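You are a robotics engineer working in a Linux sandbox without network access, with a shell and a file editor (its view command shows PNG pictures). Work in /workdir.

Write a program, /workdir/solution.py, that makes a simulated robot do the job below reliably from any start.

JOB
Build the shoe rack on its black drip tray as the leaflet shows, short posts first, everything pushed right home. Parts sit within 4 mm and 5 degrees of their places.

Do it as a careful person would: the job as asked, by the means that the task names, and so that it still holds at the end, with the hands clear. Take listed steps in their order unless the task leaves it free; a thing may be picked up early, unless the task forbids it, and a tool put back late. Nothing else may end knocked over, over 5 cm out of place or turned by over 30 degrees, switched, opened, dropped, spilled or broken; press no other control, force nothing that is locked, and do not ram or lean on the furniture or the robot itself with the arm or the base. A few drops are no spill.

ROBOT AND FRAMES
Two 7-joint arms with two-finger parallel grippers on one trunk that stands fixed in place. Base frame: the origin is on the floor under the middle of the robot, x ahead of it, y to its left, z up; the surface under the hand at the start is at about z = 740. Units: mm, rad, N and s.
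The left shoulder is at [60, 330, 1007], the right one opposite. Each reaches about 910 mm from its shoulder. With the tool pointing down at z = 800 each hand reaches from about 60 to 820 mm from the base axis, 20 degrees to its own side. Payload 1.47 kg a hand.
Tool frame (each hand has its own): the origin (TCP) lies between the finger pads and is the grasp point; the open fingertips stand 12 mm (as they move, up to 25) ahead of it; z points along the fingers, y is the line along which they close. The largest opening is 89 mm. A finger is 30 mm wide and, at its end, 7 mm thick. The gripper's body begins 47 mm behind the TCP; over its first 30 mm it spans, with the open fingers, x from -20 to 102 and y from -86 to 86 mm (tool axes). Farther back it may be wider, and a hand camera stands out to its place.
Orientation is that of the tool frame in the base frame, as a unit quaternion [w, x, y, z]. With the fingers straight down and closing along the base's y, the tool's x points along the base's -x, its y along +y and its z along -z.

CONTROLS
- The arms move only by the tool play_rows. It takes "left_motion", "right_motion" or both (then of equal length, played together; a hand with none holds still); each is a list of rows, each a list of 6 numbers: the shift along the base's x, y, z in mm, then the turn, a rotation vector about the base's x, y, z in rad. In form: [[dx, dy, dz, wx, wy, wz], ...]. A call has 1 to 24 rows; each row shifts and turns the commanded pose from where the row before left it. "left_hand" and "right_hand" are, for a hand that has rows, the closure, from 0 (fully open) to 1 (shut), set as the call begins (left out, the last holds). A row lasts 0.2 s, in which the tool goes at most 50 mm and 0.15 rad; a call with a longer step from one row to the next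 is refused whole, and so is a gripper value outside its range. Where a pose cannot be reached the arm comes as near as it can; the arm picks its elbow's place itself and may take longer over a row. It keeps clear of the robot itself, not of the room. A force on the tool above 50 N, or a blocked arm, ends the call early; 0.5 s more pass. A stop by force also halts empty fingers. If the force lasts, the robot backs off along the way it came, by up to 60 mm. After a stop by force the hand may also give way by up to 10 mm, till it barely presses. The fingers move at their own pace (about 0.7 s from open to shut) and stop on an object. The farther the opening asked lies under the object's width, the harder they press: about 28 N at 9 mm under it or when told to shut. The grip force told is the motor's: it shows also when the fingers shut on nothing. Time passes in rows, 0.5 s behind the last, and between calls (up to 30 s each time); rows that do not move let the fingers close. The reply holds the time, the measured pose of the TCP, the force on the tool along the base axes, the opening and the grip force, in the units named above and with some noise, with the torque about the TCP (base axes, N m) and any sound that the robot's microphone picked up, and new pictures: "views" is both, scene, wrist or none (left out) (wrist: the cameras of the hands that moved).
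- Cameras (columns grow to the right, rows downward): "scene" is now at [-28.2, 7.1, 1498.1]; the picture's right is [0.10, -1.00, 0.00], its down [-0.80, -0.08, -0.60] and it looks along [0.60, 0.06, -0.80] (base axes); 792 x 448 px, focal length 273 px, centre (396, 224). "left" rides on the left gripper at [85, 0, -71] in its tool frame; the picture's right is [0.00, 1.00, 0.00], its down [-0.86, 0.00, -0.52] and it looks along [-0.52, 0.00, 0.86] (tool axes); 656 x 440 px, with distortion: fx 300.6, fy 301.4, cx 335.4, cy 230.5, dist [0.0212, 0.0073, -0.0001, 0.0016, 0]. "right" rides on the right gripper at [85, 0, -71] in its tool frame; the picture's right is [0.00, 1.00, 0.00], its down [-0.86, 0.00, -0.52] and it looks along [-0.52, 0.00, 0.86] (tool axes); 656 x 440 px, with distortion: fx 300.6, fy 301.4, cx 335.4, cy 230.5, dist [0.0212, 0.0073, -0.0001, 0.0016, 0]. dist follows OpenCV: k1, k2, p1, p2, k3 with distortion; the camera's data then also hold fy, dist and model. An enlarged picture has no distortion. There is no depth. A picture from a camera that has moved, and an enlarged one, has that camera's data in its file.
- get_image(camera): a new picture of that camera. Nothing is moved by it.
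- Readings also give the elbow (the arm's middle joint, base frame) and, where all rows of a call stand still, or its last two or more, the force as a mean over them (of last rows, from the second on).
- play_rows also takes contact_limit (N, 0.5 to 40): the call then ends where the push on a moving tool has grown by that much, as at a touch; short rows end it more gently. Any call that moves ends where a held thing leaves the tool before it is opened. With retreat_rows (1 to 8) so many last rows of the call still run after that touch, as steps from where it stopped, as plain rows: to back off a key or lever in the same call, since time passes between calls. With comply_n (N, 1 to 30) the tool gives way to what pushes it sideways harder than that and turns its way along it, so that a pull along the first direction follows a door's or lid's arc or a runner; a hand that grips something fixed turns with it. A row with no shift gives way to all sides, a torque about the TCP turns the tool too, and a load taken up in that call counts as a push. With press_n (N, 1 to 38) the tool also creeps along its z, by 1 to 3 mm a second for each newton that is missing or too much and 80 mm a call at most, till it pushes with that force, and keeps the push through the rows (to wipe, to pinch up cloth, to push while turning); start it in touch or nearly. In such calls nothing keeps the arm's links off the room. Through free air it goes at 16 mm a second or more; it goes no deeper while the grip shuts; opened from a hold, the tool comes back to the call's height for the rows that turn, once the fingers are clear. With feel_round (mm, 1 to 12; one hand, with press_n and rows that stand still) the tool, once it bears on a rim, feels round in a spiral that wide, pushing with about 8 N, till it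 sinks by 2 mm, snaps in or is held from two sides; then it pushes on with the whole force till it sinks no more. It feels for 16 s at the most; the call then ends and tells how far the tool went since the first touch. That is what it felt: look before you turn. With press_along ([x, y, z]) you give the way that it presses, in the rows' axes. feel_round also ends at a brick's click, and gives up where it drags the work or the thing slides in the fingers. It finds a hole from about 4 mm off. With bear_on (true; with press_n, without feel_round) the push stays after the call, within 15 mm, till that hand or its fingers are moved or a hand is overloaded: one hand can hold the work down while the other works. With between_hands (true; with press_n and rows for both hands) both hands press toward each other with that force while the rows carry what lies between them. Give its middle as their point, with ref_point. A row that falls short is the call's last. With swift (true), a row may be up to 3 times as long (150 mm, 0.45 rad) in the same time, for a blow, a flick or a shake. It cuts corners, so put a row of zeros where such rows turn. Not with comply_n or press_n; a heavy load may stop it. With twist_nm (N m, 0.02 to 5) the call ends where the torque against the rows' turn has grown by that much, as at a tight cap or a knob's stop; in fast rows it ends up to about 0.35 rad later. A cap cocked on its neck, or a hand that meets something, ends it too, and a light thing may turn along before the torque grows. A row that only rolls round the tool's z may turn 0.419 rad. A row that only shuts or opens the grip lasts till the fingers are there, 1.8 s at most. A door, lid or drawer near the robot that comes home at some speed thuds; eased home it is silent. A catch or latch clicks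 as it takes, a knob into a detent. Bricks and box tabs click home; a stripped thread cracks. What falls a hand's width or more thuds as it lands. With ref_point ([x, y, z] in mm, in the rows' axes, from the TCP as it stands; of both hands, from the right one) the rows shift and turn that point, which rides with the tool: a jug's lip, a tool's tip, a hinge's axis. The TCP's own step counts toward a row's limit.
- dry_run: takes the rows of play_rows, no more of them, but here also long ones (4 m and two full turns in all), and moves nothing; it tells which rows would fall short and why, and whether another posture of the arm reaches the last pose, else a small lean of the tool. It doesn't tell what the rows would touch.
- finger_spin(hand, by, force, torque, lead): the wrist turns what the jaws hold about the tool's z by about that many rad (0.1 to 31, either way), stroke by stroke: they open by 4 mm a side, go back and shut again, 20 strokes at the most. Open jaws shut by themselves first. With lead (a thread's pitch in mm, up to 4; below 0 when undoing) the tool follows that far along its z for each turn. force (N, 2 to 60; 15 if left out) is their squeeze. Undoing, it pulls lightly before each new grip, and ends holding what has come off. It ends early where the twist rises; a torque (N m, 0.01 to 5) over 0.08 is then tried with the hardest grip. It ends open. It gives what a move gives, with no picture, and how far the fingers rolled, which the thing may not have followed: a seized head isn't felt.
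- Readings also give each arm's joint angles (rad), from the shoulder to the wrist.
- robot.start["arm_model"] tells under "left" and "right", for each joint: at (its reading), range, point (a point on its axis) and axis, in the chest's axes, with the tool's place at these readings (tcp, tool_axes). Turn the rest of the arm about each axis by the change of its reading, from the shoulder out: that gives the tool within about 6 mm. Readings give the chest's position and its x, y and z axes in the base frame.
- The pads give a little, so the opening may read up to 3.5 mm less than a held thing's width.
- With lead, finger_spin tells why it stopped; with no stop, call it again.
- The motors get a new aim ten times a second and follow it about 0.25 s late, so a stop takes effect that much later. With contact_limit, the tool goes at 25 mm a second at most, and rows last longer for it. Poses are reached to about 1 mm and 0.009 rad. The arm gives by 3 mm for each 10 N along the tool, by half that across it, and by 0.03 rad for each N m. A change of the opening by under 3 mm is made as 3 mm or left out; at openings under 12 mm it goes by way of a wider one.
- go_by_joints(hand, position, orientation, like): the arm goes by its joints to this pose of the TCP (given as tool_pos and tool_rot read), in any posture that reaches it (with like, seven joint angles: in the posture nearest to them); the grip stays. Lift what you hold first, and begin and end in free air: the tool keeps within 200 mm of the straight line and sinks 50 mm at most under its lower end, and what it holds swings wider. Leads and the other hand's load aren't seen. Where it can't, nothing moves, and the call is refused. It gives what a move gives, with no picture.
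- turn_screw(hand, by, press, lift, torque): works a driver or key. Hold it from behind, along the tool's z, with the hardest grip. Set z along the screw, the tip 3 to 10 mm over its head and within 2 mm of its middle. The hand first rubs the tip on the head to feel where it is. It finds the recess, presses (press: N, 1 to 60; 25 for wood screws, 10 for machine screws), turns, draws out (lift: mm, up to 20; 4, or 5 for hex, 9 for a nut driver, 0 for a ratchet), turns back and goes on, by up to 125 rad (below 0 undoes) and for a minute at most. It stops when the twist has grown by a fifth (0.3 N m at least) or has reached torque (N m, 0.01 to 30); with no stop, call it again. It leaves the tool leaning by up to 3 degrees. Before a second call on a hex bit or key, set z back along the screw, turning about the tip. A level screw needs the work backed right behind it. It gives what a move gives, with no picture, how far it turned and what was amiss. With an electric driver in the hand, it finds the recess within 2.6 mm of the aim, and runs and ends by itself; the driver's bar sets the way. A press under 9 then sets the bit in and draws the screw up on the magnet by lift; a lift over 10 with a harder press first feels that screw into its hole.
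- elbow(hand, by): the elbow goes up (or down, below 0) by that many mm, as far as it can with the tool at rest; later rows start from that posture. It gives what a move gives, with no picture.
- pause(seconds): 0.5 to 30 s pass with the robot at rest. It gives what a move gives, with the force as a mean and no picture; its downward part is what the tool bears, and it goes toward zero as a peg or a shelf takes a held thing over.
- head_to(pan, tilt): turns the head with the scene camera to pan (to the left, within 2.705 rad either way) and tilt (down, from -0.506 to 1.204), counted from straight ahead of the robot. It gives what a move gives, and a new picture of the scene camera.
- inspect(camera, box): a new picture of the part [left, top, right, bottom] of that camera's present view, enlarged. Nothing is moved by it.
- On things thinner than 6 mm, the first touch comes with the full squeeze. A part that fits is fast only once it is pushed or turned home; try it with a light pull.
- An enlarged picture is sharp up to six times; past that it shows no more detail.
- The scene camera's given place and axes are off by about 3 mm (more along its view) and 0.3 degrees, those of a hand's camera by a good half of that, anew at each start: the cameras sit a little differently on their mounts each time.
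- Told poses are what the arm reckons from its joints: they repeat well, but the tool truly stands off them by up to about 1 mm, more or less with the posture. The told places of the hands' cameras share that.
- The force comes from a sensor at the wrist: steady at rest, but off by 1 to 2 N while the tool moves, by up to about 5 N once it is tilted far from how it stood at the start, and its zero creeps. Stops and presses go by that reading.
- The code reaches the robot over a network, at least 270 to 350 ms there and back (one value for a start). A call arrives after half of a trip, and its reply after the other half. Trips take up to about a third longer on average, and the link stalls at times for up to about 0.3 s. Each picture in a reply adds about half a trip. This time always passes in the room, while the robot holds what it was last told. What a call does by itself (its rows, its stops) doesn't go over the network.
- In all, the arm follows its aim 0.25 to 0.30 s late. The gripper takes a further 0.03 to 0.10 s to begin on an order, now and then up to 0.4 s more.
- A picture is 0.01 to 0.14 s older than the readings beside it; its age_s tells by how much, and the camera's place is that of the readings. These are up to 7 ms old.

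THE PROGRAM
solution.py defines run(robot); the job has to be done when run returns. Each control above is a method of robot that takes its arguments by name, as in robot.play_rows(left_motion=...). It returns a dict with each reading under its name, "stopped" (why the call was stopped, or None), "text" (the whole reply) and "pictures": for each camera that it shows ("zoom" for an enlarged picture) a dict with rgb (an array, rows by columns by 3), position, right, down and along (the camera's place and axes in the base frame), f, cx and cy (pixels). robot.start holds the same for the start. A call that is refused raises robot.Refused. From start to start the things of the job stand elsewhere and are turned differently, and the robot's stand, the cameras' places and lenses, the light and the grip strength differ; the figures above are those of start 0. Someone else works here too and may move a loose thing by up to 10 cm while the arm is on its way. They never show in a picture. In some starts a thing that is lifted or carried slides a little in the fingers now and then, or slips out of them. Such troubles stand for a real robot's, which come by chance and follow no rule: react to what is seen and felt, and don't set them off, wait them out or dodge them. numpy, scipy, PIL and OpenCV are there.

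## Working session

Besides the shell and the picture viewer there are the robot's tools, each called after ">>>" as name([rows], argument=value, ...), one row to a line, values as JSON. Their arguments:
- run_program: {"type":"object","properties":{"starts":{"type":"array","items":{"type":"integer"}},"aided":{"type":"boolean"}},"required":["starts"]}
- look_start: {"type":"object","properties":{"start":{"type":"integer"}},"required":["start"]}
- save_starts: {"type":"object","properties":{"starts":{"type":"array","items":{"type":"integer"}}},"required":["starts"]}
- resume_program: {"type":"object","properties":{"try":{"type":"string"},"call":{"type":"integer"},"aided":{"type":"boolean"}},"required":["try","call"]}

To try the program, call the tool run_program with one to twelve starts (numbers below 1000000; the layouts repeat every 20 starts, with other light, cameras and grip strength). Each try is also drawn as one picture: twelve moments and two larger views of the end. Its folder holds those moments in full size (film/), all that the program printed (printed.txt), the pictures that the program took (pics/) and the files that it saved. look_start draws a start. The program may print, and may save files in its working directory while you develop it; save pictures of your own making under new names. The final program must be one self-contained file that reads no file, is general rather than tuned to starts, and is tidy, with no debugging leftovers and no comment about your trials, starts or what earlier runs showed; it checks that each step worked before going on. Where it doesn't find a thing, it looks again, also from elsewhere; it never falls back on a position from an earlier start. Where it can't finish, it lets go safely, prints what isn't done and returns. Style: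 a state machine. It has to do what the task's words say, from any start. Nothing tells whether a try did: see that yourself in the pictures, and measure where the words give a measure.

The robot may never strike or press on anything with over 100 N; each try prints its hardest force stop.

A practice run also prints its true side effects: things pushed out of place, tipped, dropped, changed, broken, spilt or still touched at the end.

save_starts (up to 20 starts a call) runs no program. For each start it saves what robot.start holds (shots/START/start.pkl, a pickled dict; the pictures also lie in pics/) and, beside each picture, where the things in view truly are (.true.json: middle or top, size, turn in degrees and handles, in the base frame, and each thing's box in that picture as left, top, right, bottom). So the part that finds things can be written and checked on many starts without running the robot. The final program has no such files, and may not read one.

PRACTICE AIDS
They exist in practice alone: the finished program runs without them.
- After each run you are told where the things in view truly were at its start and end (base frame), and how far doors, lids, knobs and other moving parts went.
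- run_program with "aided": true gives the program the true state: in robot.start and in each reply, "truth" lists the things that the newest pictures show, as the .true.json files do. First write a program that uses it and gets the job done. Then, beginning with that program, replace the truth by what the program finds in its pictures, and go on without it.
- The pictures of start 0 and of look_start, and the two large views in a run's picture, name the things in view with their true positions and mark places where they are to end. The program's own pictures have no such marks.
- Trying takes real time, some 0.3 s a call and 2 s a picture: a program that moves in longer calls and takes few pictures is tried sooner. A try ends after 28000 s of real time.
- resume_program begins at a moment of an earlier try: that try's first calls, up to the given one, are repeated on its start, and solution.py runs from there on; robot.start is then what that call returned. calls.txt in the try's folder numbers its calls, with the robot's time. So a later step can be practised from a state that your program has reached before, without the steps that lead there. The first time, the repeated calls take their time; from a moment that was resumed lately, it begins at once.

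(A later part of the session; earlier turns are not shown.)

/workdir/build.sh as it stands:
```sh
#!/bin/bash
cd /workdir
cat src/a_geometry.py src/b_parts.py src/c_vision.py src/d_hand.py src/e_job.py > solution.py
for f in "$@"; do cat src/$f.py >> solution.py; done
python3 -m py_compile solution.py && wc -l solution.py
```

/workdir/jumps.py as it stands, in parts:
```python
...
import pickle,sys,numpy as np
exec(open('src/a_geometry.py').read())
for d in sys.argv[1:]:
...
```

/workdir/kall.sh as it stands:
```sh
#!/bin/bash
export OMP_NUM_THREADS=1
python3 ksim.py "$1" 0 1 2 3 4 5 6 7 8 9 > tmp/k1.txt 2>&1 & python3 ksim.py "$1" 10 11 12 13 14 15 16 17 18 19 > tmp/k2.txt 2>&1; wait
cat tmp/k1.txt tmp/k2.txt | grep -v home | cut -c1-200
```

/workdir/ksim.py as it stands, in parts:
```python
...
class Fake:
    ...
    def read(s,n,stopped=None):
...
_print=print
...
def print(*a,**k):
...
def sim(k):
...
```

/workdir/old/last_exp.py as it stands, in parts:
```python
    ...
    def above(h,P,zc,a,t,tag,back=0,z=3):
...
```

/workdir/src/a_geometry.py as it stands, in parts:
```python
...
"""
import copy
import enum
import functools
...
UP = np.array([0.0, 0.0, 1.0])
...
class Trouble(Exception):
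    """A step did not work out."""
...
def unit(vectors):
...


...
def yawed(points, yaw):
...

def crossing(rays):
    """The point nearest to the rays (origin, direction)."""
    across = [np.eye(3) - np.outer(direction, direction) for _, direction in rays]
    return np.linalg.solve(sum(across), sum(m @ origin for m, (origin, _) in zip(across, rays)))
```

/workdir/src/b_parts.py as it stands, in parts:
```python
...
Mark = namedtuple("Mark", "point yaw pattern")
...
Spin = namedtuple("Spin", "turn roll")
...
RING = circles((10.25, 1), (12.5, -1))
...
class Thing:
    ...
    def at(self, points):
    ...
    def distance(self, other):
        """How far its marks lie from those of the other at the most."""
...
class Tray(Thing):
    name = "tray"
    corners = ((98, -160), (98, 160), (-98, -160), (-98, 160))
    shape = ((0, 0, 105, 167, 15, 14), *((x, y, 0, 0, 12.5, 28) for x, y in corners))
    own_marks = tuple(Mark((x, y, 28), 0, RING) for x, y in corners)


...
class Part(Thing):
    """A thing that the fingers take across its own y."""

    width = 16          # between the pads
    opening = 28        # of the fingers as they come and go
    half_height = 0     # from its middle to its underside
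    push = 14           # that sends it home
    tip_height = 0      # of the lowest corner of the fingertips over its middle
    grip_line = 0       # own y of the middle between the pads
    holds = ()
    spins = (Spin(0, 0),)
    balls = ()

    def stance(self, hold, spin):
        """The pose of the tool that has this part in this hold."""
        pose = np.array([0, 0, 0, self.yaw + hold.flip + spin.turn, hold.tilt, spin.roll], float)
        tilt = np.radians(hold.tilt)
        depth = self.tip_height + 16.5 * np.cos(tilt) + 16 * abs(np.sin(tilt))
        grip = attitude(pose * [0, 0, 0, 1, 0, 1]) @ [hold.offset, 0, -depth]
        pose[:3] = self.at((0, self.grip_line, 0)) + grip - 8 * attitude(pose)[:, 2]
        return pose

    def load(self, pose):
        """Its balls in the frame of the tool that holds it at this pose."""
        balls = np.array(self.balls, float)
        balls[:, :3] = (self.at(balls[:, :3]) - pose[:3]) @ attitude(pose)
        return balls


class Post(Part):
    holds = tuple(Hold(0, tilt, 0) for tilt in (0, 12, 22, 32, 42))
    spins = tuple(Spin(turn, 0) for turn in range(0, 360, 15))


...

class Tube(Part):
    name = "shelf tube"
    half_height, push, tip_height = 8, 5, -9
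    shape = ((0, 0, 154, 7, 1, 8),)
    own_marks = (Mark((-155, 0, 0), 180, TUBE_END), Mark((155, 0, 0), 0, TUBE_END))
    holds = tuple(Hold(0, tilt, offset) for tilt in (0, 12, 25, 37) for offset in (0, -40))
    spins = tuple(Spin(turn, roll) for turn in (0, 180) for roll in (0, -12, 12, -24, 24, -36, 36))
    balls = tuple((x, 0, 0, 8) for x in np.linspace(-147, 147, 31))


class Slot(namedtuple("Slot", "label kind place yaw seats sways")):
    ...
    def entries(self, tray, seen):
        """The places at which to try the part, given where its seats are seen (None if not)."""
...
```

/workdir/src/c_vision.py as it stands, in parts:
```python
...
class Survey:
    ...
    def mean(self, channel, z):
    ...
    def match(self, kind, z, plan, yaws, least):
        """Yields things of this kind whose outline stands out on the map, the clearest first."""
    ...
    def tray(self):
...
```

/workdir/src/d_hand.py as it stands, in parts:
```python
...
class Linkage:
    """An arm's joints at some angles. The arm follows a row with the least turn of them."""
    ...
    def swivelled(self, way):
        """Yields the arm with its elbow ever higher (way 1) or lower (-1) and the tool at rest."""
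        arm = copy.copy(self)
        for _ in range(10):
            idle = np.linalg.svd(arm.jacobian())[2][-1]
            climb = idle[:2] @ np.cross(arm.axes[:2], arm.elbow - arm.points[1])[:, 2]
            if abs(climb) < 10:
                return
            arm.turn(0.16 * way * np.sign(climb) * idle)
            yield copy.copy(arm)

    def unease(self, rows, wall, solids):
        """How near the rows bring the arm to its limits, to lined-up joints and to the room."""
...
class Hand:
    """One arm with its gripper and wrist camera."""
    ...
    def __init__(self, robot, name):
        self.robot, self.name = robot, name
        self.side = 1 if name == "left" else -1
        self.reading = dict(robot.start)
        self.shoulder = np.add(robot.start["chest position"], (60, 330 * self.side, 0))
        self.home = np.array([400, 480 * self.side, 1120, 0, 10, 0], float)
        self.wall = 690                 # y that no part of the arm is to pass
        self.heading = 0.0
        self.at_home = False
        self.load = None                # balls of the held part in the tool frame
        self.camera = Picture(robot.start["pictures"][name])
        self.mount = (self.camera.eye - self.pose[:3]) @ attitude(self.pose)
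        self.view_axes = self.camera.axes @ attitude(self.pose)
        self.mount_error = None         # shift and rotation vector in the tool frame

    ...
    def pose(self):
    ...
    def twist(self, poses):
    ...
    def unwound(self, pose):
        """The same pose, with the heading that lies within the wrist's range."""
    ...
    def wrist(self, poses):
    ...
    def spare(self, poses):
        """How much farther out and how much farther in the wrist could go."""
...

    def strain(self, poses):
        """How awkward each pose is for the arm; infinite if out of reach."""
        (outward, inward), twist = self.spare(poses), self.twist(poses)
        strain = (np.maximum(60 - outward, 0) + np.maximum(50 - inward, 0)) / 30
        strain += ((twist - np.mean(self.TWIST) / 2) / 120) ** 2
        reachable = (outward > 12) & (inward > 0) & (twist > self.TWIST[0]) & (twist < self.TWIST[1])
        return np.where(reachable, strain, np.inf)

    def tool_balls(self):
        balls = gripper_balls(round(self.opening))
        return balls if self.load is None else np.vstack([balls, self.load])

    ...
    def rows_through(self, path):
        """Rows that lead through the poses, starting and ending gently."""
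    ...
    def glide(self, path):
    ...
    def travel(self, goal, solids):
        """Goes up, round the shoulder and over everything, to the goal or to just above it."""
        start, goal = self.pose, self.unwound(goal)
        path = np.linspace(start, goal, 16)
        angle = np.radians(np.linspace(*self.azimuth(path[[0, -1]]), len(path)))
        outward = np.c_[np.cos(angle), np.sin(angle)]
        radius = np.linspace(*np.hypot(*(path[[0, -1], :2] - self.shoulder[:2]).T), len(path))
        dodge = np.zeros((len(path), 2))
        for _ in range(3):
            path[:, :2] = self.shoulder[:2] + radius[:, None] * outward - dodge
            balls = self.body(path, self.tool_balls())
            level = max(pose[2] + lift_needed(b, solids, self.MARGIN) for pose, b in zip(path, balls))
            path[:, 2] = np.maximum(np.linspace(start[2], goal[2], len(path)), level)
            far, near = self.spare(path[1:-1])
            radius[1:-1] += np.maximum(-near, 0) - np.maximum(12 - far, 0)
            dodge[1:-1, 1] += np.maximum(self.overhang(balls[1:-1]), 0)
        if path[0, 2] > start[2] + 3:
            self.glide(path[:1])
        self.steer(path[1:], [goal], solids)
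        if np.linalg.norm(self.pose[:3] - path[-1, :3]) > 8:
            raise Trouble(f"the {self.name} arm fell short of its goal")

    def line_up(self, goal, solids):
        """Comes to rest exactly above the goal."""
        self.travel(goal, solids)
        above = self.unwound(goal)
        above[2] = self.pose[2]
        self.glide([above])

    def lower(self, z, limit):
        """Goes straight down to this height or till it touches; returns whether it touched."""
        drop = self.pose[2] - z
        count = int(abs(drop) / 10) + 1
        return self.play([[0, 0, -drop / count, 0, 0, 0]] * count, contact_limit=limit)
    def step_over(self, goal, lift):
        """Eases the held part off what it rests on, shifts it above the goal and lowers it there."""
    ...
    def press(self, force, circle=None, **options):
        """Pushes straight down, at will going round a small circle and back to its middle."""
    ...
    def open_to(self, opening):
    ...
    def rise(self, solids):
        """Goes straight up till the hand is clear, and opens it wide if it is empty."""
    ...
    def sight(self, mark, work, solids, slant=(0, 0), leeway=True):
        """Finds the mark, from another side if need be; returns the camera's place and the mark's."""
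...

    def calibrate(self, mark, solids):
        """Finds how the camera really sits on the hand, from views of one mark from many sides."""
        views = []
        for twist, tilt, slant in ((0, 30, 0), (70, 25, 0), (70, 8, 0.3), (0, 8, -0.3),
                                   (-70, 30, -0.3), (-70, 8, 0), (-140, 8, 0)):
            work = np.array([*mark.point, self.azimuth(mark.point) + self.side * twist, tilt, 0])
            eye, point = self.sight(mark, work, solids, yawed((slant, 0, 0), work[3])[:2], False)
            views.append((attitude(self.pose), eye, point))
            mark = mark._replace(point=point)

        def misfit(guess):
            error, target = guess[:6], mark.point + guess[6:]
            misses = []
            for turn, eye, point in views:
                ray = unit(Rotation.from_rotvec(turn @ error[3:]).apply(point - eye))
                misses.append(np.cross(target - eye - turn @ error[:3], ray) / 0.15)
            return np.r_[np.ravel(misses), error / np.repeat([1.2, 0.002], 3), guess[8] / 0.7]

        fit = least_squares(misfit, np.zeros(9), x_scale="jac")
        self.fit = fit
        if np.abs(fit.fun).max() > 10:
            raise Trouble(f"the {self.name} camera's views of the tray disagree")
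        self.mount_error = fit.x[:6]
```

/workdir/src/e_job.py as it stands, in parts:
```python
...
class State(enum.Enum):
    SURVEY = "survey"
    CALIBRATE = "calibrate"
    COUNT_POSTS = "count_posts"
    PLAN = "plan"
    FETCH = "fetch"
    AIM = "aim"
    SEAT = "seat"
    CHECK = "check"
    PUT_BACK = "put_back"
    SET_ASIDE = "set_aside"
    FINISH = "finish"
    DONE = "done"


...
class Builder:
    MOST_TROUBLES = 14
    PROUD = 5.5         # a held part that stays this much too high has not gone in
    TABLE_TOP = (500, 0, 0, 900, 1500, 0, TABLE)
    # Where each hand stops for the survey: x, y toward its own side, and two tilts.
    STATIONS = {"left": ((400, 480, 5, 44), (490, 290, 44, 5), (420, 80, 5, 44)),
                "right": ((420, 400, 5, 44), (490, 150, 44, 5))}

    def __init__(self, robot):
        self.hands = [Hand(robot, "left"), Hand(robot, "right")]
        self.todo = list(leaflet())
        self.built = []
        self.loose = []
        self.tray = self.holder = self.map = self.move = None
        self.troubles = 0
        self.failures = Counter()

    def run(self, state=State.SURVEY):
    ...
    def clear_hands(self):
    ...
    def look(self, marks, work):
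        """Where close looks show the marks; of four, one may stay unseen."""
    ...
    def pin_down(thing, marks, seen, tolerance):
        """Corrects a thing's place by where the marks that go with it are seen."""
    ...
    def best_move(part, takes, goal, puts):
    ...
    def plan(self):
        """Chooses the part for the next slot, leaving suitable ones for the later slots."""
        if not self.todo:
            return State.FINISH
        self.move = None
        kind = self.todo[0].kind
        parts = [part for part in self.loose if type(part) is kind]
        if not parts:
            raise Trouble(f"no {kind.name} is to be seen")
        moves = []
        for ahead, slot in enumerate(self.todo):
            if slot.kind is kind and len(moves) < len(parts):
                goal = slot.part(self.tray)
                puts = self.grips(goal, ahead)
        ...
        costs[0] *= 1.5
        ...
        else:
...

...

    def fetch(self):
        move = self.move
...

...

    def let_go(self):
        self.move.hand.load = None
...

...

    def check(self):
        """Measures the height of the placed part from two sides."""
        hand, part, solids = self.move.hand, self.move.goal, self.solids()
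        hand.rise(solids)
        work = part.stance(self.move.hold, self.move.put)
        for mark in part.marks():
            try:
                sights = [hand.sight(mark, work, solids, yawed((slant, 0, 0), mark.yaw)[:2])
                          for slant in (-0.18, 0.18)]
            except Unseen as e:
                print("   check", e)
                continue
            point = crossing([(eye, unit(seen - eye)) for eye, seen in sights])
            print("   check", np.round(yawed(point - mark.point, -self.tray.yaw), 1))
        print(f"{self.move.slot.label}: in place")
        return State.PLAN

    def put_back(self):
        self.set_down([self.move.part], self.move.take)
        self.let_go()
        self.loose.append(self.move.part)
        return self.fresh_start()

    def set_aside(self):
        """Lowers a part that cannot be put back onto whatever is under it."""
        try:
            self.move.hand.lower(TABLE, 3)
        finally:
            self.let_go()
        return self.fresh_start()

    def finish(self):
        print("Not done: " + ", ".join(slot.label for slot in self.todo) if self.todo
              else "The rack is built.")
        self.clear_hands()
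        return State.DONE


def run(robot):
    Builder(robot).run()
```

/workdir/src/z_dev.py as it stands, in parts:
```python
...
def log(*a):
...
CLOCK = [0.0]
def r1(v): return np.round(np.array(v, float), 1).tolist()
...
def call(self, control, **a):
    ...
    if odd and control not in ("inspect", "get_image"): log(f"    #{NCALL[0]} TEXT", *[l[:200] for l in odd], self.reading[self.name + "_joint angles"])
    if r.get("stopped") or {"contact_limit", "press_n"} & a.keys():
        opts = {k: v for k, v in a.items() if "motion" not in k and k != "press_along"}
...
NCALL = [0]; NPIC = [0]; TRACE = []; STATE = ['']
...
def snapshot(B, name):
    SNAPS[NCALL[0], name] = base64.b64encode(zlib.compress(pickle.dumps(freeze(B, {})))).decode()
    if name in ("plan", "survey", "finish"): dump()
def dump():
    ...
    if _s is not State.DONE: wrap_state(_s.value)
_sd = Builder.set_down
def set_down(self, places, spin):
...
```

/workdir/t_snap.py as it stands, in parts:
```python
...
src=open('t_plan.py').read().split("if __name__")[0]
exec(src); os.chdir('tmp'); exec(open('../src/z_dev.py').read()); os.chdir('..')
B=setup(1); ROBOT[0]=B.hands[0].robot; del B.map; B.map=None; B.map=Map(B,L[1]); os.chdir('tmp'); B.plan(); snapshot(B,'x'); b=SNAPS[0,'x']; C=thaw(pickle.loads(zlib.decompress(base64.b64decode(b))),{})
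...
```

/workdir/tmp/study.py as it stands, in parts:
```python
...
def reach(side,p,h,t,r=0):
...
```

```bash
cd /workdir; cat > tmp/dbg1.py <<'E'
import sys
exec(open('ksim.py').read().split("if __name__=='__main__':\n    if sys.argv[1]")[0])
K,N=int(sys.argv[1]),int(sys.argv[2])
_st=Hand.steer
def steer(self,path,onward,solids):
    if len(self.robot.B.built)==N and CNT[0]<int(sys.argv[3]):
        CNT[0]+=1
        rows=self.rows_through([*path,*onward]); arm=Linkage(self.robot.start,self.name,self.reading[self.name+'_joint angles'])
        _print(self.name,len(path),'from',self.pose.round().astype(int),'to',path[-1].round().astype(int),'spare',np.round(self.spare(np.array([path[-1]]))).ravel(),'q',arm.angles.round(1),'u0 %.1f'%arm.unease(rows,self.wall,solids),[[round(float(o.unease(rows,self.wall,solids)),1) for o in arm.swivelled(w)][::2] for w in(1,-1)])
    _st(self,path,onward,solids)
CNT=[0]; Hand.steer=steer
sim(K)
E
export OMP_NUM_THREADS=1; (python3 tmp/dbg1.py 1 17 9 > tmp/k1.txt 2>&1 & python3 tmp/dbg1.py 5 17 4 > tmp/k2.txt 2>&1; wait); cat tmp/k1.txt tmp/k2.txt | cut -c1-260;  V=1 python3 ksim.py - 17 19 | uniq | cut -c1-200 | awk 'NR<=3 || /wall/'
```

```text
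right 15 from [ 535    0 1027   84   25    0] to [ 516 -172 1032   84   25    0] spare [206. 258.] q [-0.6  1.3  1.9  1.7 -1.1  1.4 -0.2] u0 0.0 [[0.0, 0.0, 0.0, 0.0, 0.0], [0.0, 0.0, 0.2, 0.6, 1.0]]
right 15 from [ 516 -172 1032   84   25    0] to [ 512 -211 1011   84   30    0] spare [229. 235.] q [-1.1  1.4  2.1  2.  -1.   1.6 -0.4] u0 0.0 [[0.0, 0.0, 0.0, 0.0, 0.0], [0.0, 0.2, 0.7, 1.3, 1.9]]
right 15 from [ 512 -211 1020   84   30    0] to [ 544   93 1028   84   30    0] spare [119. 345.] q [-1.2  1.5  2.1  2.  -1.   1.5 -0.5] u0 0.0 [[0.0, 0.0, 0.0, 0.0, 0.0], [0.0, 0.1, 0.5, 1.0, 1.5]]
right 15 from [ 544   93 1028   84   30    0] to [ 549  136 1032   84   25    0] spare [ 76. 388.] q [-0.4  1.3  1.8  1.5 -1.2  1.3 -0.2] u0 0.0 [[0.0, 0.0, 0.0, 0.0, 0.0], [0.0, 0.0, 0.0, 0.0, 2.0]]
right 15 from [ 549  136 1032   84   25    0] to [ 400 -480 1120    0   10    0] spare [219. 245.] q [-0.1  1.2  1.8  1.3 -1.2  1.4 -0.2] u0 0.0 [[0.0, 0.0, 0.0, 0.4, 4.2], [0.0, 0.0, 0.0, 0.4, 3.9]]
right 15 from [ 400 -480 1120    0   10    0] to [ 304 -274  803  -89   30    0] spare [419.  45.] q [-2.   1.1  2.4  2.  -0.8  1.8  0.4] u0 0.5 [[0.5, 1.4, 3.5, 7.7, 14.8], [0.5, 0.8, 1.5, 2.0, 2.7]]
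right 15 from [ 304 -274  803  -89   30    0] to [ 578 -306  804    1   30    0] spare [319. 144.] q [-1.9  0.2  2.5  2.8 -0.7  1.   2.7] u0 3.3 [[], []]
right 7 from [ 304 -274  803  -89   30    0] to [ 431 -277  804  -47   30    0] spare [403.  61.] q [-1.9  0.2  2.5  2.8 -0.7  1.   2.7] u0 0.8 [[], []]
right 8 from [ 431 -277  804  -47   30    0] to [ 578 -306  804    1   30    0] spare [319. 144.] q [-2.   0.1  2.3  2.7 -1.2  0.5  2.1] u0 3.7 [[], []]
1 wall 69(1) lim 0.00('r', 1, 17) j6 -0.15 fore 75 reset 0.2 el 21 dq 0.46 rows 2382 [('r', 17, 5, 0.01, [-3.1, -0.3, 2.9, 2.4, -1.0, -0.1, 1.0])]
right 15 from [ 679  120 1033   89   37  -24] to [ 684  -49 1029   89   30    0] spare [ 40. 424.] q [-0.2  1.3  1.6  1.3 -1.3  1.  -0.6] u0 0.0 [[0.0, 0.0, 0.0, 0.0, 0.0], [0.0, 0.0, 0.0, 0.0, 0.2]]
right 15 from [ 684  -49 1029   89   30    0] to [ 725  -86 1014   89   37  -24] spare [104. 360.] q [-0.4  1.3  1.7  1.1 -1.   1.5 -0.8] u0 0.0 [[0.0, 0.0, 0.0, 0.0, 0.0], [0.0, 0.0, 0.1, 0.4, 0.8]]
right 15 from [ 725  -86 1040   89   37  -24] to [ 687  217 1040   89   37  -24] spare [ 11. 453.] q [-0.6  1.4  1.8  1.4 -1.2  1.1 -0.9] u0 0.0 [[0.0, 0.0, 0.0, 0.0, 0.0], [0.0, 0.0, 0.0, 0.2, 0.4]]
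right 15 from [ 687  217 1040   89   37  -24] to [ 668  233 1048   89   37  -24] spare [ 13. 451.] q [ 0.3  1.3  1.6  0.7 -1.3  1.  -0.7] u0 0.0 [[0.0, 0.0, 0.0, 0.0, 0.0], [0.0, 0.0, 0.0, 0.0, 0.0]]
5 wall 96(1) lim 0.25('l', 2, 10) j6 0.61 fore 54 reset 0.3 el 1 dq 0.34 rows 2592 [('r', 17, 13, 0.0, [0.0, 1.2, 1.0, 0.4, -0.9, 1.2, 0.3])] fetch: the right arm fell short of its goal
   right 8 ['fetch', 'look', 'fake_sight', 'travel', 'steer', 'steer', 'glide', 'play'] c 203 [-3.  -0.2  2.6  2.5 -1.1 -0.1  1.1] [ 408. -342.  816.  -65.   30.    0.]
   right 8 ['fetch', 'line_up', 'travel', 'steer', 'glide', 'play'] c 194 [-3.1 -0.1  2.8  2.6 -0.7 -0.1  0.7] [ 537. -421.  816.  -17.   30.    0.]
   right 8 ['fetch', 'line_up', 'travel', 'steer', 'glide', 'play'] c 202 [-3.1 -0.   2.8  2.7 -0.4  0.1  0.4] [ 537. -421.  816.  -17.   30.    0.]
17 wall 69(1) lim 0.00('r', 1, 8) j6 -0.14 fore 70 reset 0.6 el 20 dq 0.41 rows 1808 [('l', 13, 26, 0.09, [-3.1, 1.4, 1.5, 2.7, -1.1, 1.1, -0.9])] fetch: the left arm fell short of its goal fetch: the
19 wall 69(1) lim 0.16('l', 1, 14) j6 0.28 fore 68 reset 0.2 el 21 dq 0.26 rows 2343 []
```

```bash
cd /workdir; python3 - <<'E'
s=open('src/d_hand.py').read()
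s=s.replace("for _ in range(10):\n            idle","for _ in range(12):\n            idle").replace("if abs(climb) < 10:","if abs(climb) < 6 + 4 * way:")
open('src/d_hand.py','w').write(s)
s=open('tmp/dbg1.py').read()
s=s.replace("'q',arm","'W',(self.wrist(np.array([path[-1]]))[0]-self.shoulder).round(),'q',arm").replace("CNT[0]<int(sys.argv[3]):\n        CNT[0]+=1","CNT.__setitem__(0,CNT[0]+1) is None and int(sys.argv[3])<=CNT[0]<=int(sys.argv[4]):")
open('tmp/dbg1.py','w').write(s)
E
export OMP_NUM_THREADS=1; (python3 tmp/dbg1.py 1 17 6 9 > tmp/k1.txt 2>&1 & python3 tmp/dbg1.py 17 13 4 11 > tmp/k2.txt 2>&1; wait); cat tmp/k1.txt tmp/k2.txt | sed 's/  */ /g; s/, /,/g'| cut -c1-260
```

```text
right 15 from [ 400 -480 1120 0 10 0] to [ 304 -274 803 -89 30 0] spare [419. 45.] W [177. 144. 29.] q [-2. 1.1 2.4 2. -0.8 1.8 0.4] u0 0.5 [[0.5,1.4,3.5,7.7,14.8,24.2],[0.5,0.8,1.5,2.0,2.7,7.7]]
right 15 from [ 304 -274 803 -89 30 0] to [ 578 -306 804 1 30 0] spare [319. 144.] W [328. 18. -27.] q [-1.9 0.2 2.5 2.8 -0.7 1. 2.7] u0 3.3 [[],[4.9,5.9,0.3,0.2,0.5,0.8]]
right 15 from [ 578 -306 814 1 30 0] to [ 457 -308 814 1 12 0] spare [375. 89.] W [272. 17. 32.] q [-1.2 0.8 1.2 2.3 -1.7 0.5 1.2] u0 0.0 [[0.0,0.4,0.8,1.1,1.3],[0.0,0.0,0.0,0.0,0.0,0.5]]
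right 15 from [ 457 -308 1034 1 12 0] to [ 384 -201 1034 84 15 0] spare [292. 172.] W [247. 38. 256.] q [-1.9 0.8 2.2 2.3 -0.7 1.3 0.6] u0 0.0 [[0.0,0.0,0.0,0.0],[0.0,0.0,0.0,0.0,0.1,0.4]]
1 wall 69(1) lim 0.14('r',1,7) j6 0.15 fore 75 reset 0.2 el 20 dq 0.33 rows 2381 []
left 15 from [ 400 480 1120 0 10 0] to [225 591 813 -20 30 0] spare [417. 47.] W [ 32. 229. 24.] q [-2. 1.1 2.4 2. -0.8 1.8 0.4] u0 10.1 [[3.7,2.2,1.9,1.7,1.6,2.2],[24.9,38.6,42.2,40.7,37.9,37.1]]
left 15 from [247 574 816 -25 30 0] to [ 400 480 1120 0 10 0] spare [219. 245.] W [228. 120. 344.] q [-3.1 1.4 1.6 2.7 -1.1 1.1 -0.9] u0 0.9 [[0.9,1.1,1.5,2.4,3.8,5.5],[0.9,0.8,1.2,3.0,13.5,30.8]]
left 15 from [ 400 480 1120 0 10 0] to [225 591 813 -20 30 0] spare [417. 47.] W [ 32. 229. 24.] q [-2. 1.1 2.4 2. -0.8 1.8 0.4] u0 10.1 [[3.7,2.2,1.9,1.7,1.6,2.2],[24.9,38.6,42.2,40.7,37.9,37.1]]
left 15 from [247 574 816 -25 30 0] to [ 400 480 1120 0 10 0] spare [219. 245.] W [228. 120. 344.] q [-3.1 1.4 1.6 2.7 -1.1 1.1 -0.9] u0 0.9 [[0.9,1.1,1.5,2.4,3.8,5.5],[0.9,0.8,1.2,3.0,13.5,30.8]]
left 15 from [ 400 480 1120 0 10 0] to [225 591 813 -20 30 0] spare [417. 47.] W [ 32. 229. 24.] q [-2. 1.1 2.4 2. -0.8 1.8 0.4] u0 10.1 [[3.7,2.2,1.9,1.7,1.6,2.2],[24.9,38.6,42.2,40.7,37.9,37.1]]
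left 15 from [247 574 816 -25 30 0] to [ 400 480 1120 0 10 0] spare [219. 245.] W [228. 120. 344.] q [-3.1 1.4 1.6 2.7 -1.1 1.1 -0.9] u0 0.9 [[0.9,1.1,1.5,2.4,3.8,5.5],[0.9,0.8,1.2,3.0,13.5,30.8]]
left 15 from [ 400 480 1120 0 10 0] to [225 591 813 -20 30 0] spare [417. 47.] W [ 32. 229. 24.] q [-2. 1.1 2.4 2. -0.8 1.8 0.4] u0 10.1 [[3.7,2.2,1.9,1.7,1.6,2.2],[24.9,38.6,42.2,40.7,37.9,37.1]]
left 15 from [247 574 816 -25 30 0] to [ 400 480 1120 0 10 0] spare [219. 245.] W [228. 120. 344.] q [-3.1 1.4 1.6 2.7 -1.1 1.1 -0.9] u0 0.9 [[0.9,1.1,1.5,2.4,3.8,5.5],[0.9,0.8,1.2,3.0,13.5,30.8]]
17 wall 69(1) lim 0.00('l',1,13) j6 0.22 fore 70 reset 0.5 el 19 dq 0.24 rows 1807 [('l',13,26,0.09,[-3.1,1.4,1.5,2.7,-1.1,1.1,-0.9])] fetch: the left arm fell short of its goal fetch: the left arm fell short of its goal
```

```bash
cd /workdir; python3 - <<'E'
s=open('src/d_hand.py').read()
old=s[s.index("    def strain(self"):s.index("    def tool_balls")]
new='''    def strain(self, poses):
        """How awkward each pose is for the arm; infinite if out of reach."""
        (outward, inward), twist, wrist = self.spare(poses), self.twist(poses), self.wrist(poses)
        ahead = wrist[:, 0] - self.shoulder[0] - 70
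        strain = sum(np.maximum(60 - room, 0) / 30 for room in (outward, inward + 10, ahead))
        strain += ((twist - np.mean(self.TWIST) / 2) / 120) ** 2
        strain += sum(3 * (np.linalg.norm(wrist - place, axis=1) < 50) for place in self.missed)
        rooms = (outward - 12, inward, ahead, twist - self.TWIST[0], self.TWIST[1] - twist)
        return np.where(np.min(rooms, 0) > 0, strain, np.inf)

'''
s=s.replace(old,new)
s=s.replace("        self.heading = 0.0\n","        self.missed = []                # places that the wrist failed to reach\n        self.heading = 0.0\n")
s=s.replace('''> 8:
            raise Trouble(f"the {self.name} arm fell''','''> 15:
            self.missed.extend(self.wrist(path[-1:]))
            raise Trouble(f"the {self.name} arm fell''')
s=s.replace('''        self.glide([above])

    def lower''','''        self.glide([above])
        if np.linalg.norm(self.pose[:2] - goal[:2]) > 2:
            self.missed.extend(self.wrist(above[None]))
            raise Trouble(f"the {self.name} arm does not get above its goal")

    def lower''')
open('src/d_hand.py','w').write(s)
E
./kall.sh - | cut -c1-150
```

```text
0 wall 82(1) lim 0.20('r', 2, 6) j6 0.63 fore 59 reset 0.3 el 3 dq 0.24 rows 2428 []
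1 wall 69(1) lim 0.20('r', 1, 6) j6 0.15 fore 75 reset 0.2 el 20 dq 0.33 rows 2395 []
2 wall 111(1) lim 0.16('r', 7, 6) j6 0.12 fore 35 reset 0.3 el 10 dq 0.33 rows 2442 []
3 wall 69(1) lim 0.19('l', 1, 13) j6 0.36 fore 78 reset 0.3 el 18 dq 0.31 rows 2380 []
4 wall 78(1) lim 0.24('r', 2, 8) j6 0.57 fore 68 reset 0.3 el 8 dq 0.22 rows 2448 []
5 wall 96(1) lim 0.25('l', 2, 10) j6 0.55 fore 54 reset 0.2 el 1 dq 0.34 rows 2536 [('r', 17, 13, 0.0, [0.0, 1.2, 1.0, 0.4, -0.9, 1.2, 0.3])]
6 wall 126(1) lim 0.23('r', 2, 16) j6 0.60 fore 30 reset 0.3 el 9 dq 0.26 rows 2434 []
7 wall 160(2) lim 0.24('l', 2, 10) j6 0.14 fore 11 reset 0.8 el 3 dq 0.28 rows 2360 []
8 wall 75(1) lim 0.30('r', 2, 6) j6 0.60 fore 73 reset 0.2 el 4 dq 0.26 rows 2413 []
9 wall 109(1) lim 0.20('r', 2, 7) j6 0.70 fore 66 reset 0.3 el 2 dq 0.27 rows 2198 []
10 wall 69(1) lim 0.31('r', 2, 17) j6 0.41 fore 71 reset 0.5 el 13 dq 0.28 rows 2526 []
11 wall 74(1) lim 0.38('r', 2, 7) j6 0.40 fore 71 reset 0.2 el 12 dq 0.28 rows 2419 []
12 wall 69(1) lim 0.34('r', 2, 8) j6 -0.00 fore 66 reset 0.3 el 10 dq 0.31 rows 2574 []
13 wall 72(1) lim 0.22('r', 2, 16) j6 0.13 fore 72 reset 0.4 el 13 dq 0.29 rows 2240 []
14 wall 69(1) lim 0.33('r', 2, 7) j6 -0.09 fore 69 reset 0.3 el 17 dq 0.31 rows 2405 []
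15 wall 79(1) lim 0.22('r', 2, 6) j6 0.51 fore 63 reset 0.2 el 7 dq 0.24 rows 2383 []
16 wall 120(1) lim 0.16('r', 7, 17) j6 0.54 fore 37 reset 0.3 el 6 dq 0.25 rows 2415 []
17 wall 69(1) lim 0.18('r', 7, 8) j6 0.12 fore 70 reset 0.3 el 25 dq 0.25 rows 2526 []
18 wall 119(1) lim 0.25('l', 2, 12) j6 0.57 fore 79 reset 0.3 el 0 dq 0.25 rows 2292 []
19 wall 69(1) lim 0.16('l', 1, 14) j6 0.28 fore 68 reset 0.2 el 21 dq 0.26 rows 2343 []
```

```bash
cd /workdir; cp -r src old/src_017a; python3 - <<'E'
import re,glob,numpy as np,collections
D=collections.defaultdict(list); U=collections.Counter()
for f in sorted(glob.glob('runs/016*/log.txt')):
    cur=None
    for l in open(f):
        m=re.match(r'  move (.*?) (left|right) Hold',l)
        if m: cur=m.group(1)
        if '>>    check' in l:
            k=' '.join(cur.split()[-2:]) if 'post' in cur else cur.split()[0]+' '+cur.split()[-1]
            m=re.search(r'\[(.*)\]',l)
            if 'nothing' in l or 'no free' in l or 'fell' in l: U[k,l.split('check')[1][:30]]+=1
            else: D[k].append([float(x) for x in m.group(1).split()])
for k,v in D.items():
    v=np.array(v); print(k,len(v),'mean',v.mean(0).round(1),'sd',v.std(0).round(1),'min',v.min(0),'max',v.max(0), 'z>1.5:',np.sort(v[np.abs(v[:,2])>1.5,2]))
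print(U)
E
```

```text
short post 32 mean [-0.2  0.1 -0.3] sd [0.6 0.4 0.7] min [-1.2 -0.9 -1.8] max [1.4 1.  1.1] z>1.5: [-1.8 -1.6]
lower rail 32 mean [0.1 0.1 0.4] sd [0.3 0.5 0.8] min [-0.5 -0.8 -1.6] max [0.6 0.9 1.7] z>1.5: [-1.6  1.6  1.7]
lower tube 48 mean [-0.3  0.5 -1.4] sd [0.7 1.5 9.2] min [ -2.1  -1.8 -47.6] max [ 1.4  6.  18.3] z>1.5: [-47.6 -38.5  -2.4   2.    2.1   4.8  18.3]
long post 32 mean [ 0.1  0.4 -0.7] sd [0.3 2.3 0.9] min [-0.7 -3.8 -2.6] max [0.7 6.1 0.9] z>1.5: [-2.6 -2.2 -2.  -1.8]
upper rail 26 mean [ 0.1 -0.1  0.4] sd [0.3 0.8 0.7] min [-0.7 -1.4 -1.2] max [0.4 1.2 2. ] z>1.5: [2.]
upper tube 29 mean [-1.1  0.1 -0.8] sd [0.8 1.3 8.7] min [ -2.9  -2.  -42.7] max [ 0.5  5.  14.7] z>1.5: [-42.7  -4.1  -2.1  -1.8  -1.8   4.3  11.8  14.7]
Counter()
```

```bash
cd /workdir; python3 - <<'E'
import re,glob,numpy as np
for f in sorted(glob.glob('runs/016*/log.txt')):
    L=open(f).read().split('\n'); cur=None
    for i,l in enumerate(L):
        m=re.match(r'  move (.*?) (left|right) Hold',l)
        if m: cur=m.group(1)
        if l.startswith('  height'): h=l.split()[1]
        if '>>    check' in l and 'tube' in cur:
            v=[float(x) for x in re.search(r'\[(.*)\]',l).group(1).split()]
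            if abs(v[2])>3 or abs(v[1])>3.5:
                tr=next(x for x in L[i:] if x.startswith('  truth'))
                print(f[9:-8],cur,v,'h',h,tr[22:50],'|',' | '.join(re.sub(r'.*(off.*) tilt.*(pic.*)',r'\1 \2',x).replace(', ',',') for x in L[i-2:i]))
E
```

```text
start12 lower near tube [-0.5, 6.0, -47.6] h -1.1  [60.2, 3.3, 0.0], 93.0, {'t | off [0.4,-1.1] slant [0.0,-0.15] h 157 score 0.67 pic 115 | off [-1.3,10.8] slant [0.0,0.1] h 157 score 0.63 pic 116
start13 upper middle tube [-0.8, 5.0, -42.7] h -0.8  [0.2, 0.3, 0.0], 92.0, {'ti | off [-0.4,-1.5] slant [0.01,-0.15] h 157 score 0.67 pic 179 | off [-0.9,10.6] slant [-0.0,0.13] h 131 score 0.61 pic 180
start18 lower far tube [-1.5, -1.6, 4.8] h -1.8  [-18.7, -269.3, -60.0], -2. | off [-0.6,-0.7] slant [-0.21,-0.19] h 159 score 0.69 pic 73 | off [0.0,-1.1] slant [-0.29,-0.07] h 198 score 0.70 pic 74
start18 lower middle tube [-0.0, 4.4, -38.5] h -1.2  [0.5, 0.5, 0.0], 83.0, {'ti | off [-0.0,-1.7] slant [-0.01,-0.16] h 155 score 0.69 pic 83 | off [0.2,3.7] slant [0.02,-0.02] h 156 score 0.74 pic 84
start4 upper middle tube [-1.6, -0.7, 14.7] h -0.8  [0.8, 0.9, 0.0], 91.0, {'ti | off [-1.7,-2.9] slant [-0.0,0.15] h 157 score 0.77 pic 143 | off [-1.5,1.8] slant [0.0,-0.17] h 146 score 0.63 pic 144
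start4 upper middle tube [-0.7, 1.0, -4.1] h -0.8  [0.8, 0.9, 0.0], 91.0, {'ti | off [0.1,0.4] slant [-0.0,-0.18] h 157 score 0.71 pic 145 | off [-1.7,1.4] slant [-0.05,0.13] h 157 score 0.66 pic 146
start4 upper near tube [-1.3, -0.6, 11.8] h -1.3  [0.8, 1.0, 0.0], 91.0, {'ti | off [-0.4,-2.6] slant [-0.01,0.18] h 156 score 0.71 pic 153 | off [-2.2,1.3] slant [0.01,-0.16] h 152 score 0.65 pic 154
start7 lower near tube [-1.0, -0.9, 18.3] h -0.8  [119.1, -13.0, 0.0], -96.0, | off [-2.2,-2.9] slant [0.02,0.11] h 158 score 0.74 pic 91 | off [-0.2,1.9] slant [-0.0,-0.16] h 157 score 0.66 pic 92
start7 upper far tube [-2.9, -1.7, 4.3] h -0.1  [-0.2, -1.7, -154.0], -96.0 | off [-0.8,-1.0] slant [-0.5,-0.18] h 294 score 0.72 pic 134 | off [-0.4,-1.2] slant [-0.57,-0.11] h 266 score 0.72 pic 135
```

```bash
cd /workdir; python3 - <<'E'
s=open('src/a_geometry.py').read()
s=s[:s.index("def crossing(rays)")]+'''def crossing(rays, z):
    """The point nearest to the rays (origin, direction); at height z where they leave that open."""
    pulls = [(np.eye(3) - np.outer(way, way), origin) for origin, way in rays]
    pulls.append((0.002 * np.outer(UP, UP), z * UP))
    return np.linalg.solve(sum(pull for pull, _ in pulls), sum(pull @ to for pull, to in pulls))


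'''
s=s.replace("import copy\n","import contextlib\nimport copy\n")
open('src/a_geometry.py','w').write(s)

s=open('src/b_parts.py').read()
s=s.replace("""    push = 14           # that sends it home
""","""    push = 14           # that sends it home
    proud = 5.5         # if the hand stays this much too high, the part has not gone in
    slants = (-0.2, 0.2)    # of the views that show whether it is home
""")
s=s.replace("""class Post(Part):
""","""class Post(Part):
    proud = 11
""")
s=s.replace("""    half_height, push, tip_height = 8, 5, -9
""","""    opening, half_height, push, slants, tip_height = 34, 8, 5, (0,), -9
""")
s=s.replace('''class Tube(Part):''','''class Sleeve(Part):
    """The end of a rail, by which the top tier can be drawn upright."""

    name = "sleeve"
    width, opening, half_height, tip_height = 25, 42, 22, -2
    shape = ((0, 0, 0, 0, 12.5, 22),)
    own_marks = (Mark((0, 0, 22), 0, RING),)
    holds = Post.holds
    spins = tuple(Spin(turn, roll) for turn in (0, 180) for roll in (0, -12, 12))


class Tube(Part):''')
s=s.replace('''    name = "tray"
''','''    name = "tray"
    measured = False    # from close by
''')
open('src/b_parts.py','w').write(s)

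s=open('src/d_hand.py').read()
s=s.replace('''    def calibrate(self''','''    def locate(self, mark, work, solids, slants):
        """Where the mark is, and how high, by views from these slants."""
        sights = [self.sight(mark, work, solids, yawed((slant, 0, 0), mark.yaw)[:2])
                  for slant in slants]
        return crossing([(eye, unit(seen - eye)) for eye, seen in sights], mark.point[2])

    def calibrate(self''')
open('src/d_hand.py','w').write(s)

s=open('src/e_job.py').read()
s=s.replace('''    PUT_BACK = ''','''    STRAIGHTEN = "straighten"
    PUT_BACK = ''')
s=s.replace("    PROUD = 5.5         # a held part that stays this much too high has not gone in\n","    MOST_NUDGES = 6\n")
s=s.replace("self.troubles = 0\n","self.troubles = self.nudges = 0\n        self.upright = False\n")
s=s.replace("""        if not self.todo:
            return State.FINISH
""","""        if not self.todo:
            return State.STRAIGHTEN
""")
old=s[s.index("    def fetch(self)"):s.index("    def let_go(self)")]
new='''    def grasp(self):
        """Closes the fingers on the part; returns the pose in which they do."""
        hand, part = self.move.hand, self.move.part
        pose = part.stance(self.move.hold, self.move.take)
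        hand.open_to(part.opening)
        hand.line_up(pose, self.solids())
        if hand.lower(pose[2], 6) and hand.pose[2] > pose[2] + 3:
            raise Trouble(f"the fingers met something above the {part.name}")
        hand.open_to(0)
        if abs(hand.opening - part.width) > 3:
            hand.open_to(part.opening)
            raise Trouble(f"the fingers did not close on the {part.name}")
        return pose

    def fetch(self):
        move, part = self.move, self.move.part
        self.clear_hands()
        seen = self.look(part.marks(), part.stance(move.hold, move.take))
        self.pin_down(part, part.marks(), seen, 2.5)
        move.hand.load = part.load(self.grasp())
        self.loose.remove(part)
        move.hand.rise(self.solids())
        return State.AIM

    def aim(self):
        """Measures the seats with the part in hand."""
        move, slot = self.move, self.move.slot
        move.entries = [move.goal]
        if slot is not None:
            marks = slot.marks(self.tray)
            seen = self.look(marks, move.goal.stance(move.hold, move.put))
            if not (slot.sways and self.tray.measured):
                self.pin_down(self.tray, marks, seen, 7 if slot.sways else 4)
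                self.tray.measured = True
            move.goal, move.entries = slot.part(self.tray), slot.entries(self.tray, seen)
        return State.SEAT

    def set_down(self, places, spin):
        """Works the held part into its seat, trying it at these places; returns whether it is in."""
        hand = self.move.hand
        first, *others = [place.stance(self.move.hold, spin) for place in places]
        level = first[2] + self.move.part.proud
        hand.line_up(first, self.solids())
        hand.lower(first[2] - 1, 2.5)
        searches = ({"circle": 0}, {"circle": 1.5}, {"circle": 3}, {"feel_round": 4})
        for attempt in others or searches:
            if hand.pose[2] < level:
                break
            if others:
                hand.step_over(attempt, 5)
            else:
                hand.press(8, **attempt)
        return hand.pose[2] < level

'''
s=s.replace(old,new)
old=s[s.index("    def check(self)"):s.index("    def put_back(self)")]
new='''    def check(self):
        """Looks whether the part is there and right home. One that stands proud is taken again."""
        move, part, solids = self.move, self.move.goal, self.solids()
        move.hand.rise(solids)
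        work, offsets = part.stance(move.hold, move.put), []
        for mark in part.marks():
            with contextlib.suppress(Unseen):
                offsets.append(move.hand.locate(mark, work, solids, part.slants) - mark.point)
        if offsets and np.max(offsets, 0)[2] < 3.5:
            print(f"{move.slot.label}: in place")
            return State.PLAN
        self.todo.insert(0, self.built.pop())
        if not offsets:
            raise Trouble(f"the {move.slot.label} is not to be seen in its place")
        print(f"{move.slot.label}: not right home")
        move.part, move.take = type(part)(part.middle + np.mean(offsets, 0), part.yaw), move.put
        self.loose.append(move.part)
        self.troubles += 1
        return State.FETCH if self.troubles < self.MOST_TROUBLES else State.FINISH

    def straighten(self):
        """Looks at the corners of the top tier, and draws one that leans back over its socket."""
        rails = [slot.part(self.tray) for slot in self.built if slot.kind is Rail and slot.sways]
        for goal in (Sleeve(rail.at((x, 0, 0)), rail.yaw) for rail in rails for x in (-98, 98)):
            sleeve, grips = copy.deepcopy(goal), self.grips(goal)
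            move = self.best_move(sleeve, grips, goal, grips)
            if move is None:
                continue
            if self.move is None or self.move.hand is not move.hand:
                self.clear_hands()
            self.move, pose = move, goal.stance(move.hold, move.put)
            self.pin_down(sleeve, goal.marks(), self.look(goal.marks(), pose), 1)
            if sleeve.distance(goal) > 2.2:
                self.nudges += 1
                if self.nudges > self.MOST_NUDGES:
                    return State.FINISH
                self.grasp()
                move.hand.glide([move.hand.unwound(pose)])
                self.let_go()
                move.hand.rise(self.solids())
                return State.STRAIGHTEN
        self.upright = True
        return State.FINISH

'''
s=s.replace(old,new)
old=s[s.index("    def finish(self)"):s.index("def run(robot)")]
new='''    def finish(self):
        undone = [slot.label for slot in self.todo] + ["top tier upright"] * (not self.upright)
        print("Not done: " + ", ".join(undone) if undone else "The rack is built.")
        self.clear_hands()
        return State.DONE


'''
s=s.replace(old,new)
open('src/e_job.py','w').write(s)

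s=open('src/z_dev.py').read()
s=s.replace('''_sd = Builder.set_down''','''_loc = Hand.locate
def locate(self, mark, *a):
    p = _loc(self, mark, *a); log("  >>    check", np.round(p - mark.point, 1)); return p
Hand.locate = locate
_sd = Builder.set_down''')
s=s.replace('''    if r.get("stopped") or {"contact''','''    if control == "elbow": log(f"    #{NCALL[0]} elbow {a['by']:.0f}: {TRACE[-2]['elbow']} -> {TRACE[-1]['elbow']} moved {r1(TRACE[-1]['pose'] - TRACE[-2]['pose'])} {CLOCK[0] - TRACE[-2]['clock']:.1f}s")
    if r.get("stopped") or {"contact''')
s=s.replace('("plan", "survey", "finish")','("plan", "survey", "finish", "straighten")')
open('src/z_dev.py','w').write(s)
E
./kall.sh - | cut -c1-150 | awk '{print $1,$3,$5,$10,$12,$16,$21,$22,$23,$24,$25,$26,$27,$28,$29,$30}'
```

```text
0 82(1) 0.21('r', fore reset dq          
1 69(1) 0.20('r', fore reset dq          
2 111(1) 0.20('r', fore reset dq          
3 69(1) 0.19('l', fore reset dq          
4 78(1) 0.23('r', fore reset dq          
5 96(1) 0.25('l', fore reset dq 17, 13, 0.0, [0.0, 1.2, 1.0, 0.4, -0.9, 1.2, 0.3])]
6 126(1) 0.23('r', fore reset dq          
7 160(2) 0.24('l', fore reset dq          
8 75(1) 0.33('l', fore reset dq          
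9 109(1) 0.21('r', fore reset dq          
10 69(1) 0.31('r', fore reset dq          
11 74(1) 0.38('r', fore reset dq          
12 69(1) 0.34('r', fore reset dq          
13 72(1) 0.22('r', fore reset dq          
14 69(1) 0.33('r', fore reset dq          
15 79(1) 0.22('r', fore reset dq          
16 120(1) 0.16('r', fore reset dq          
17 69(1) 0.18('r', fore reset dq          
18 119(1) 0.25('l', fore reset dq          
19 69(1) 0.16('l', fore reset dq          
```

```bash
cd /workdir; cp -r src old/src_017; ./build.sh z_dev
```

```text
1388 solution.py
```

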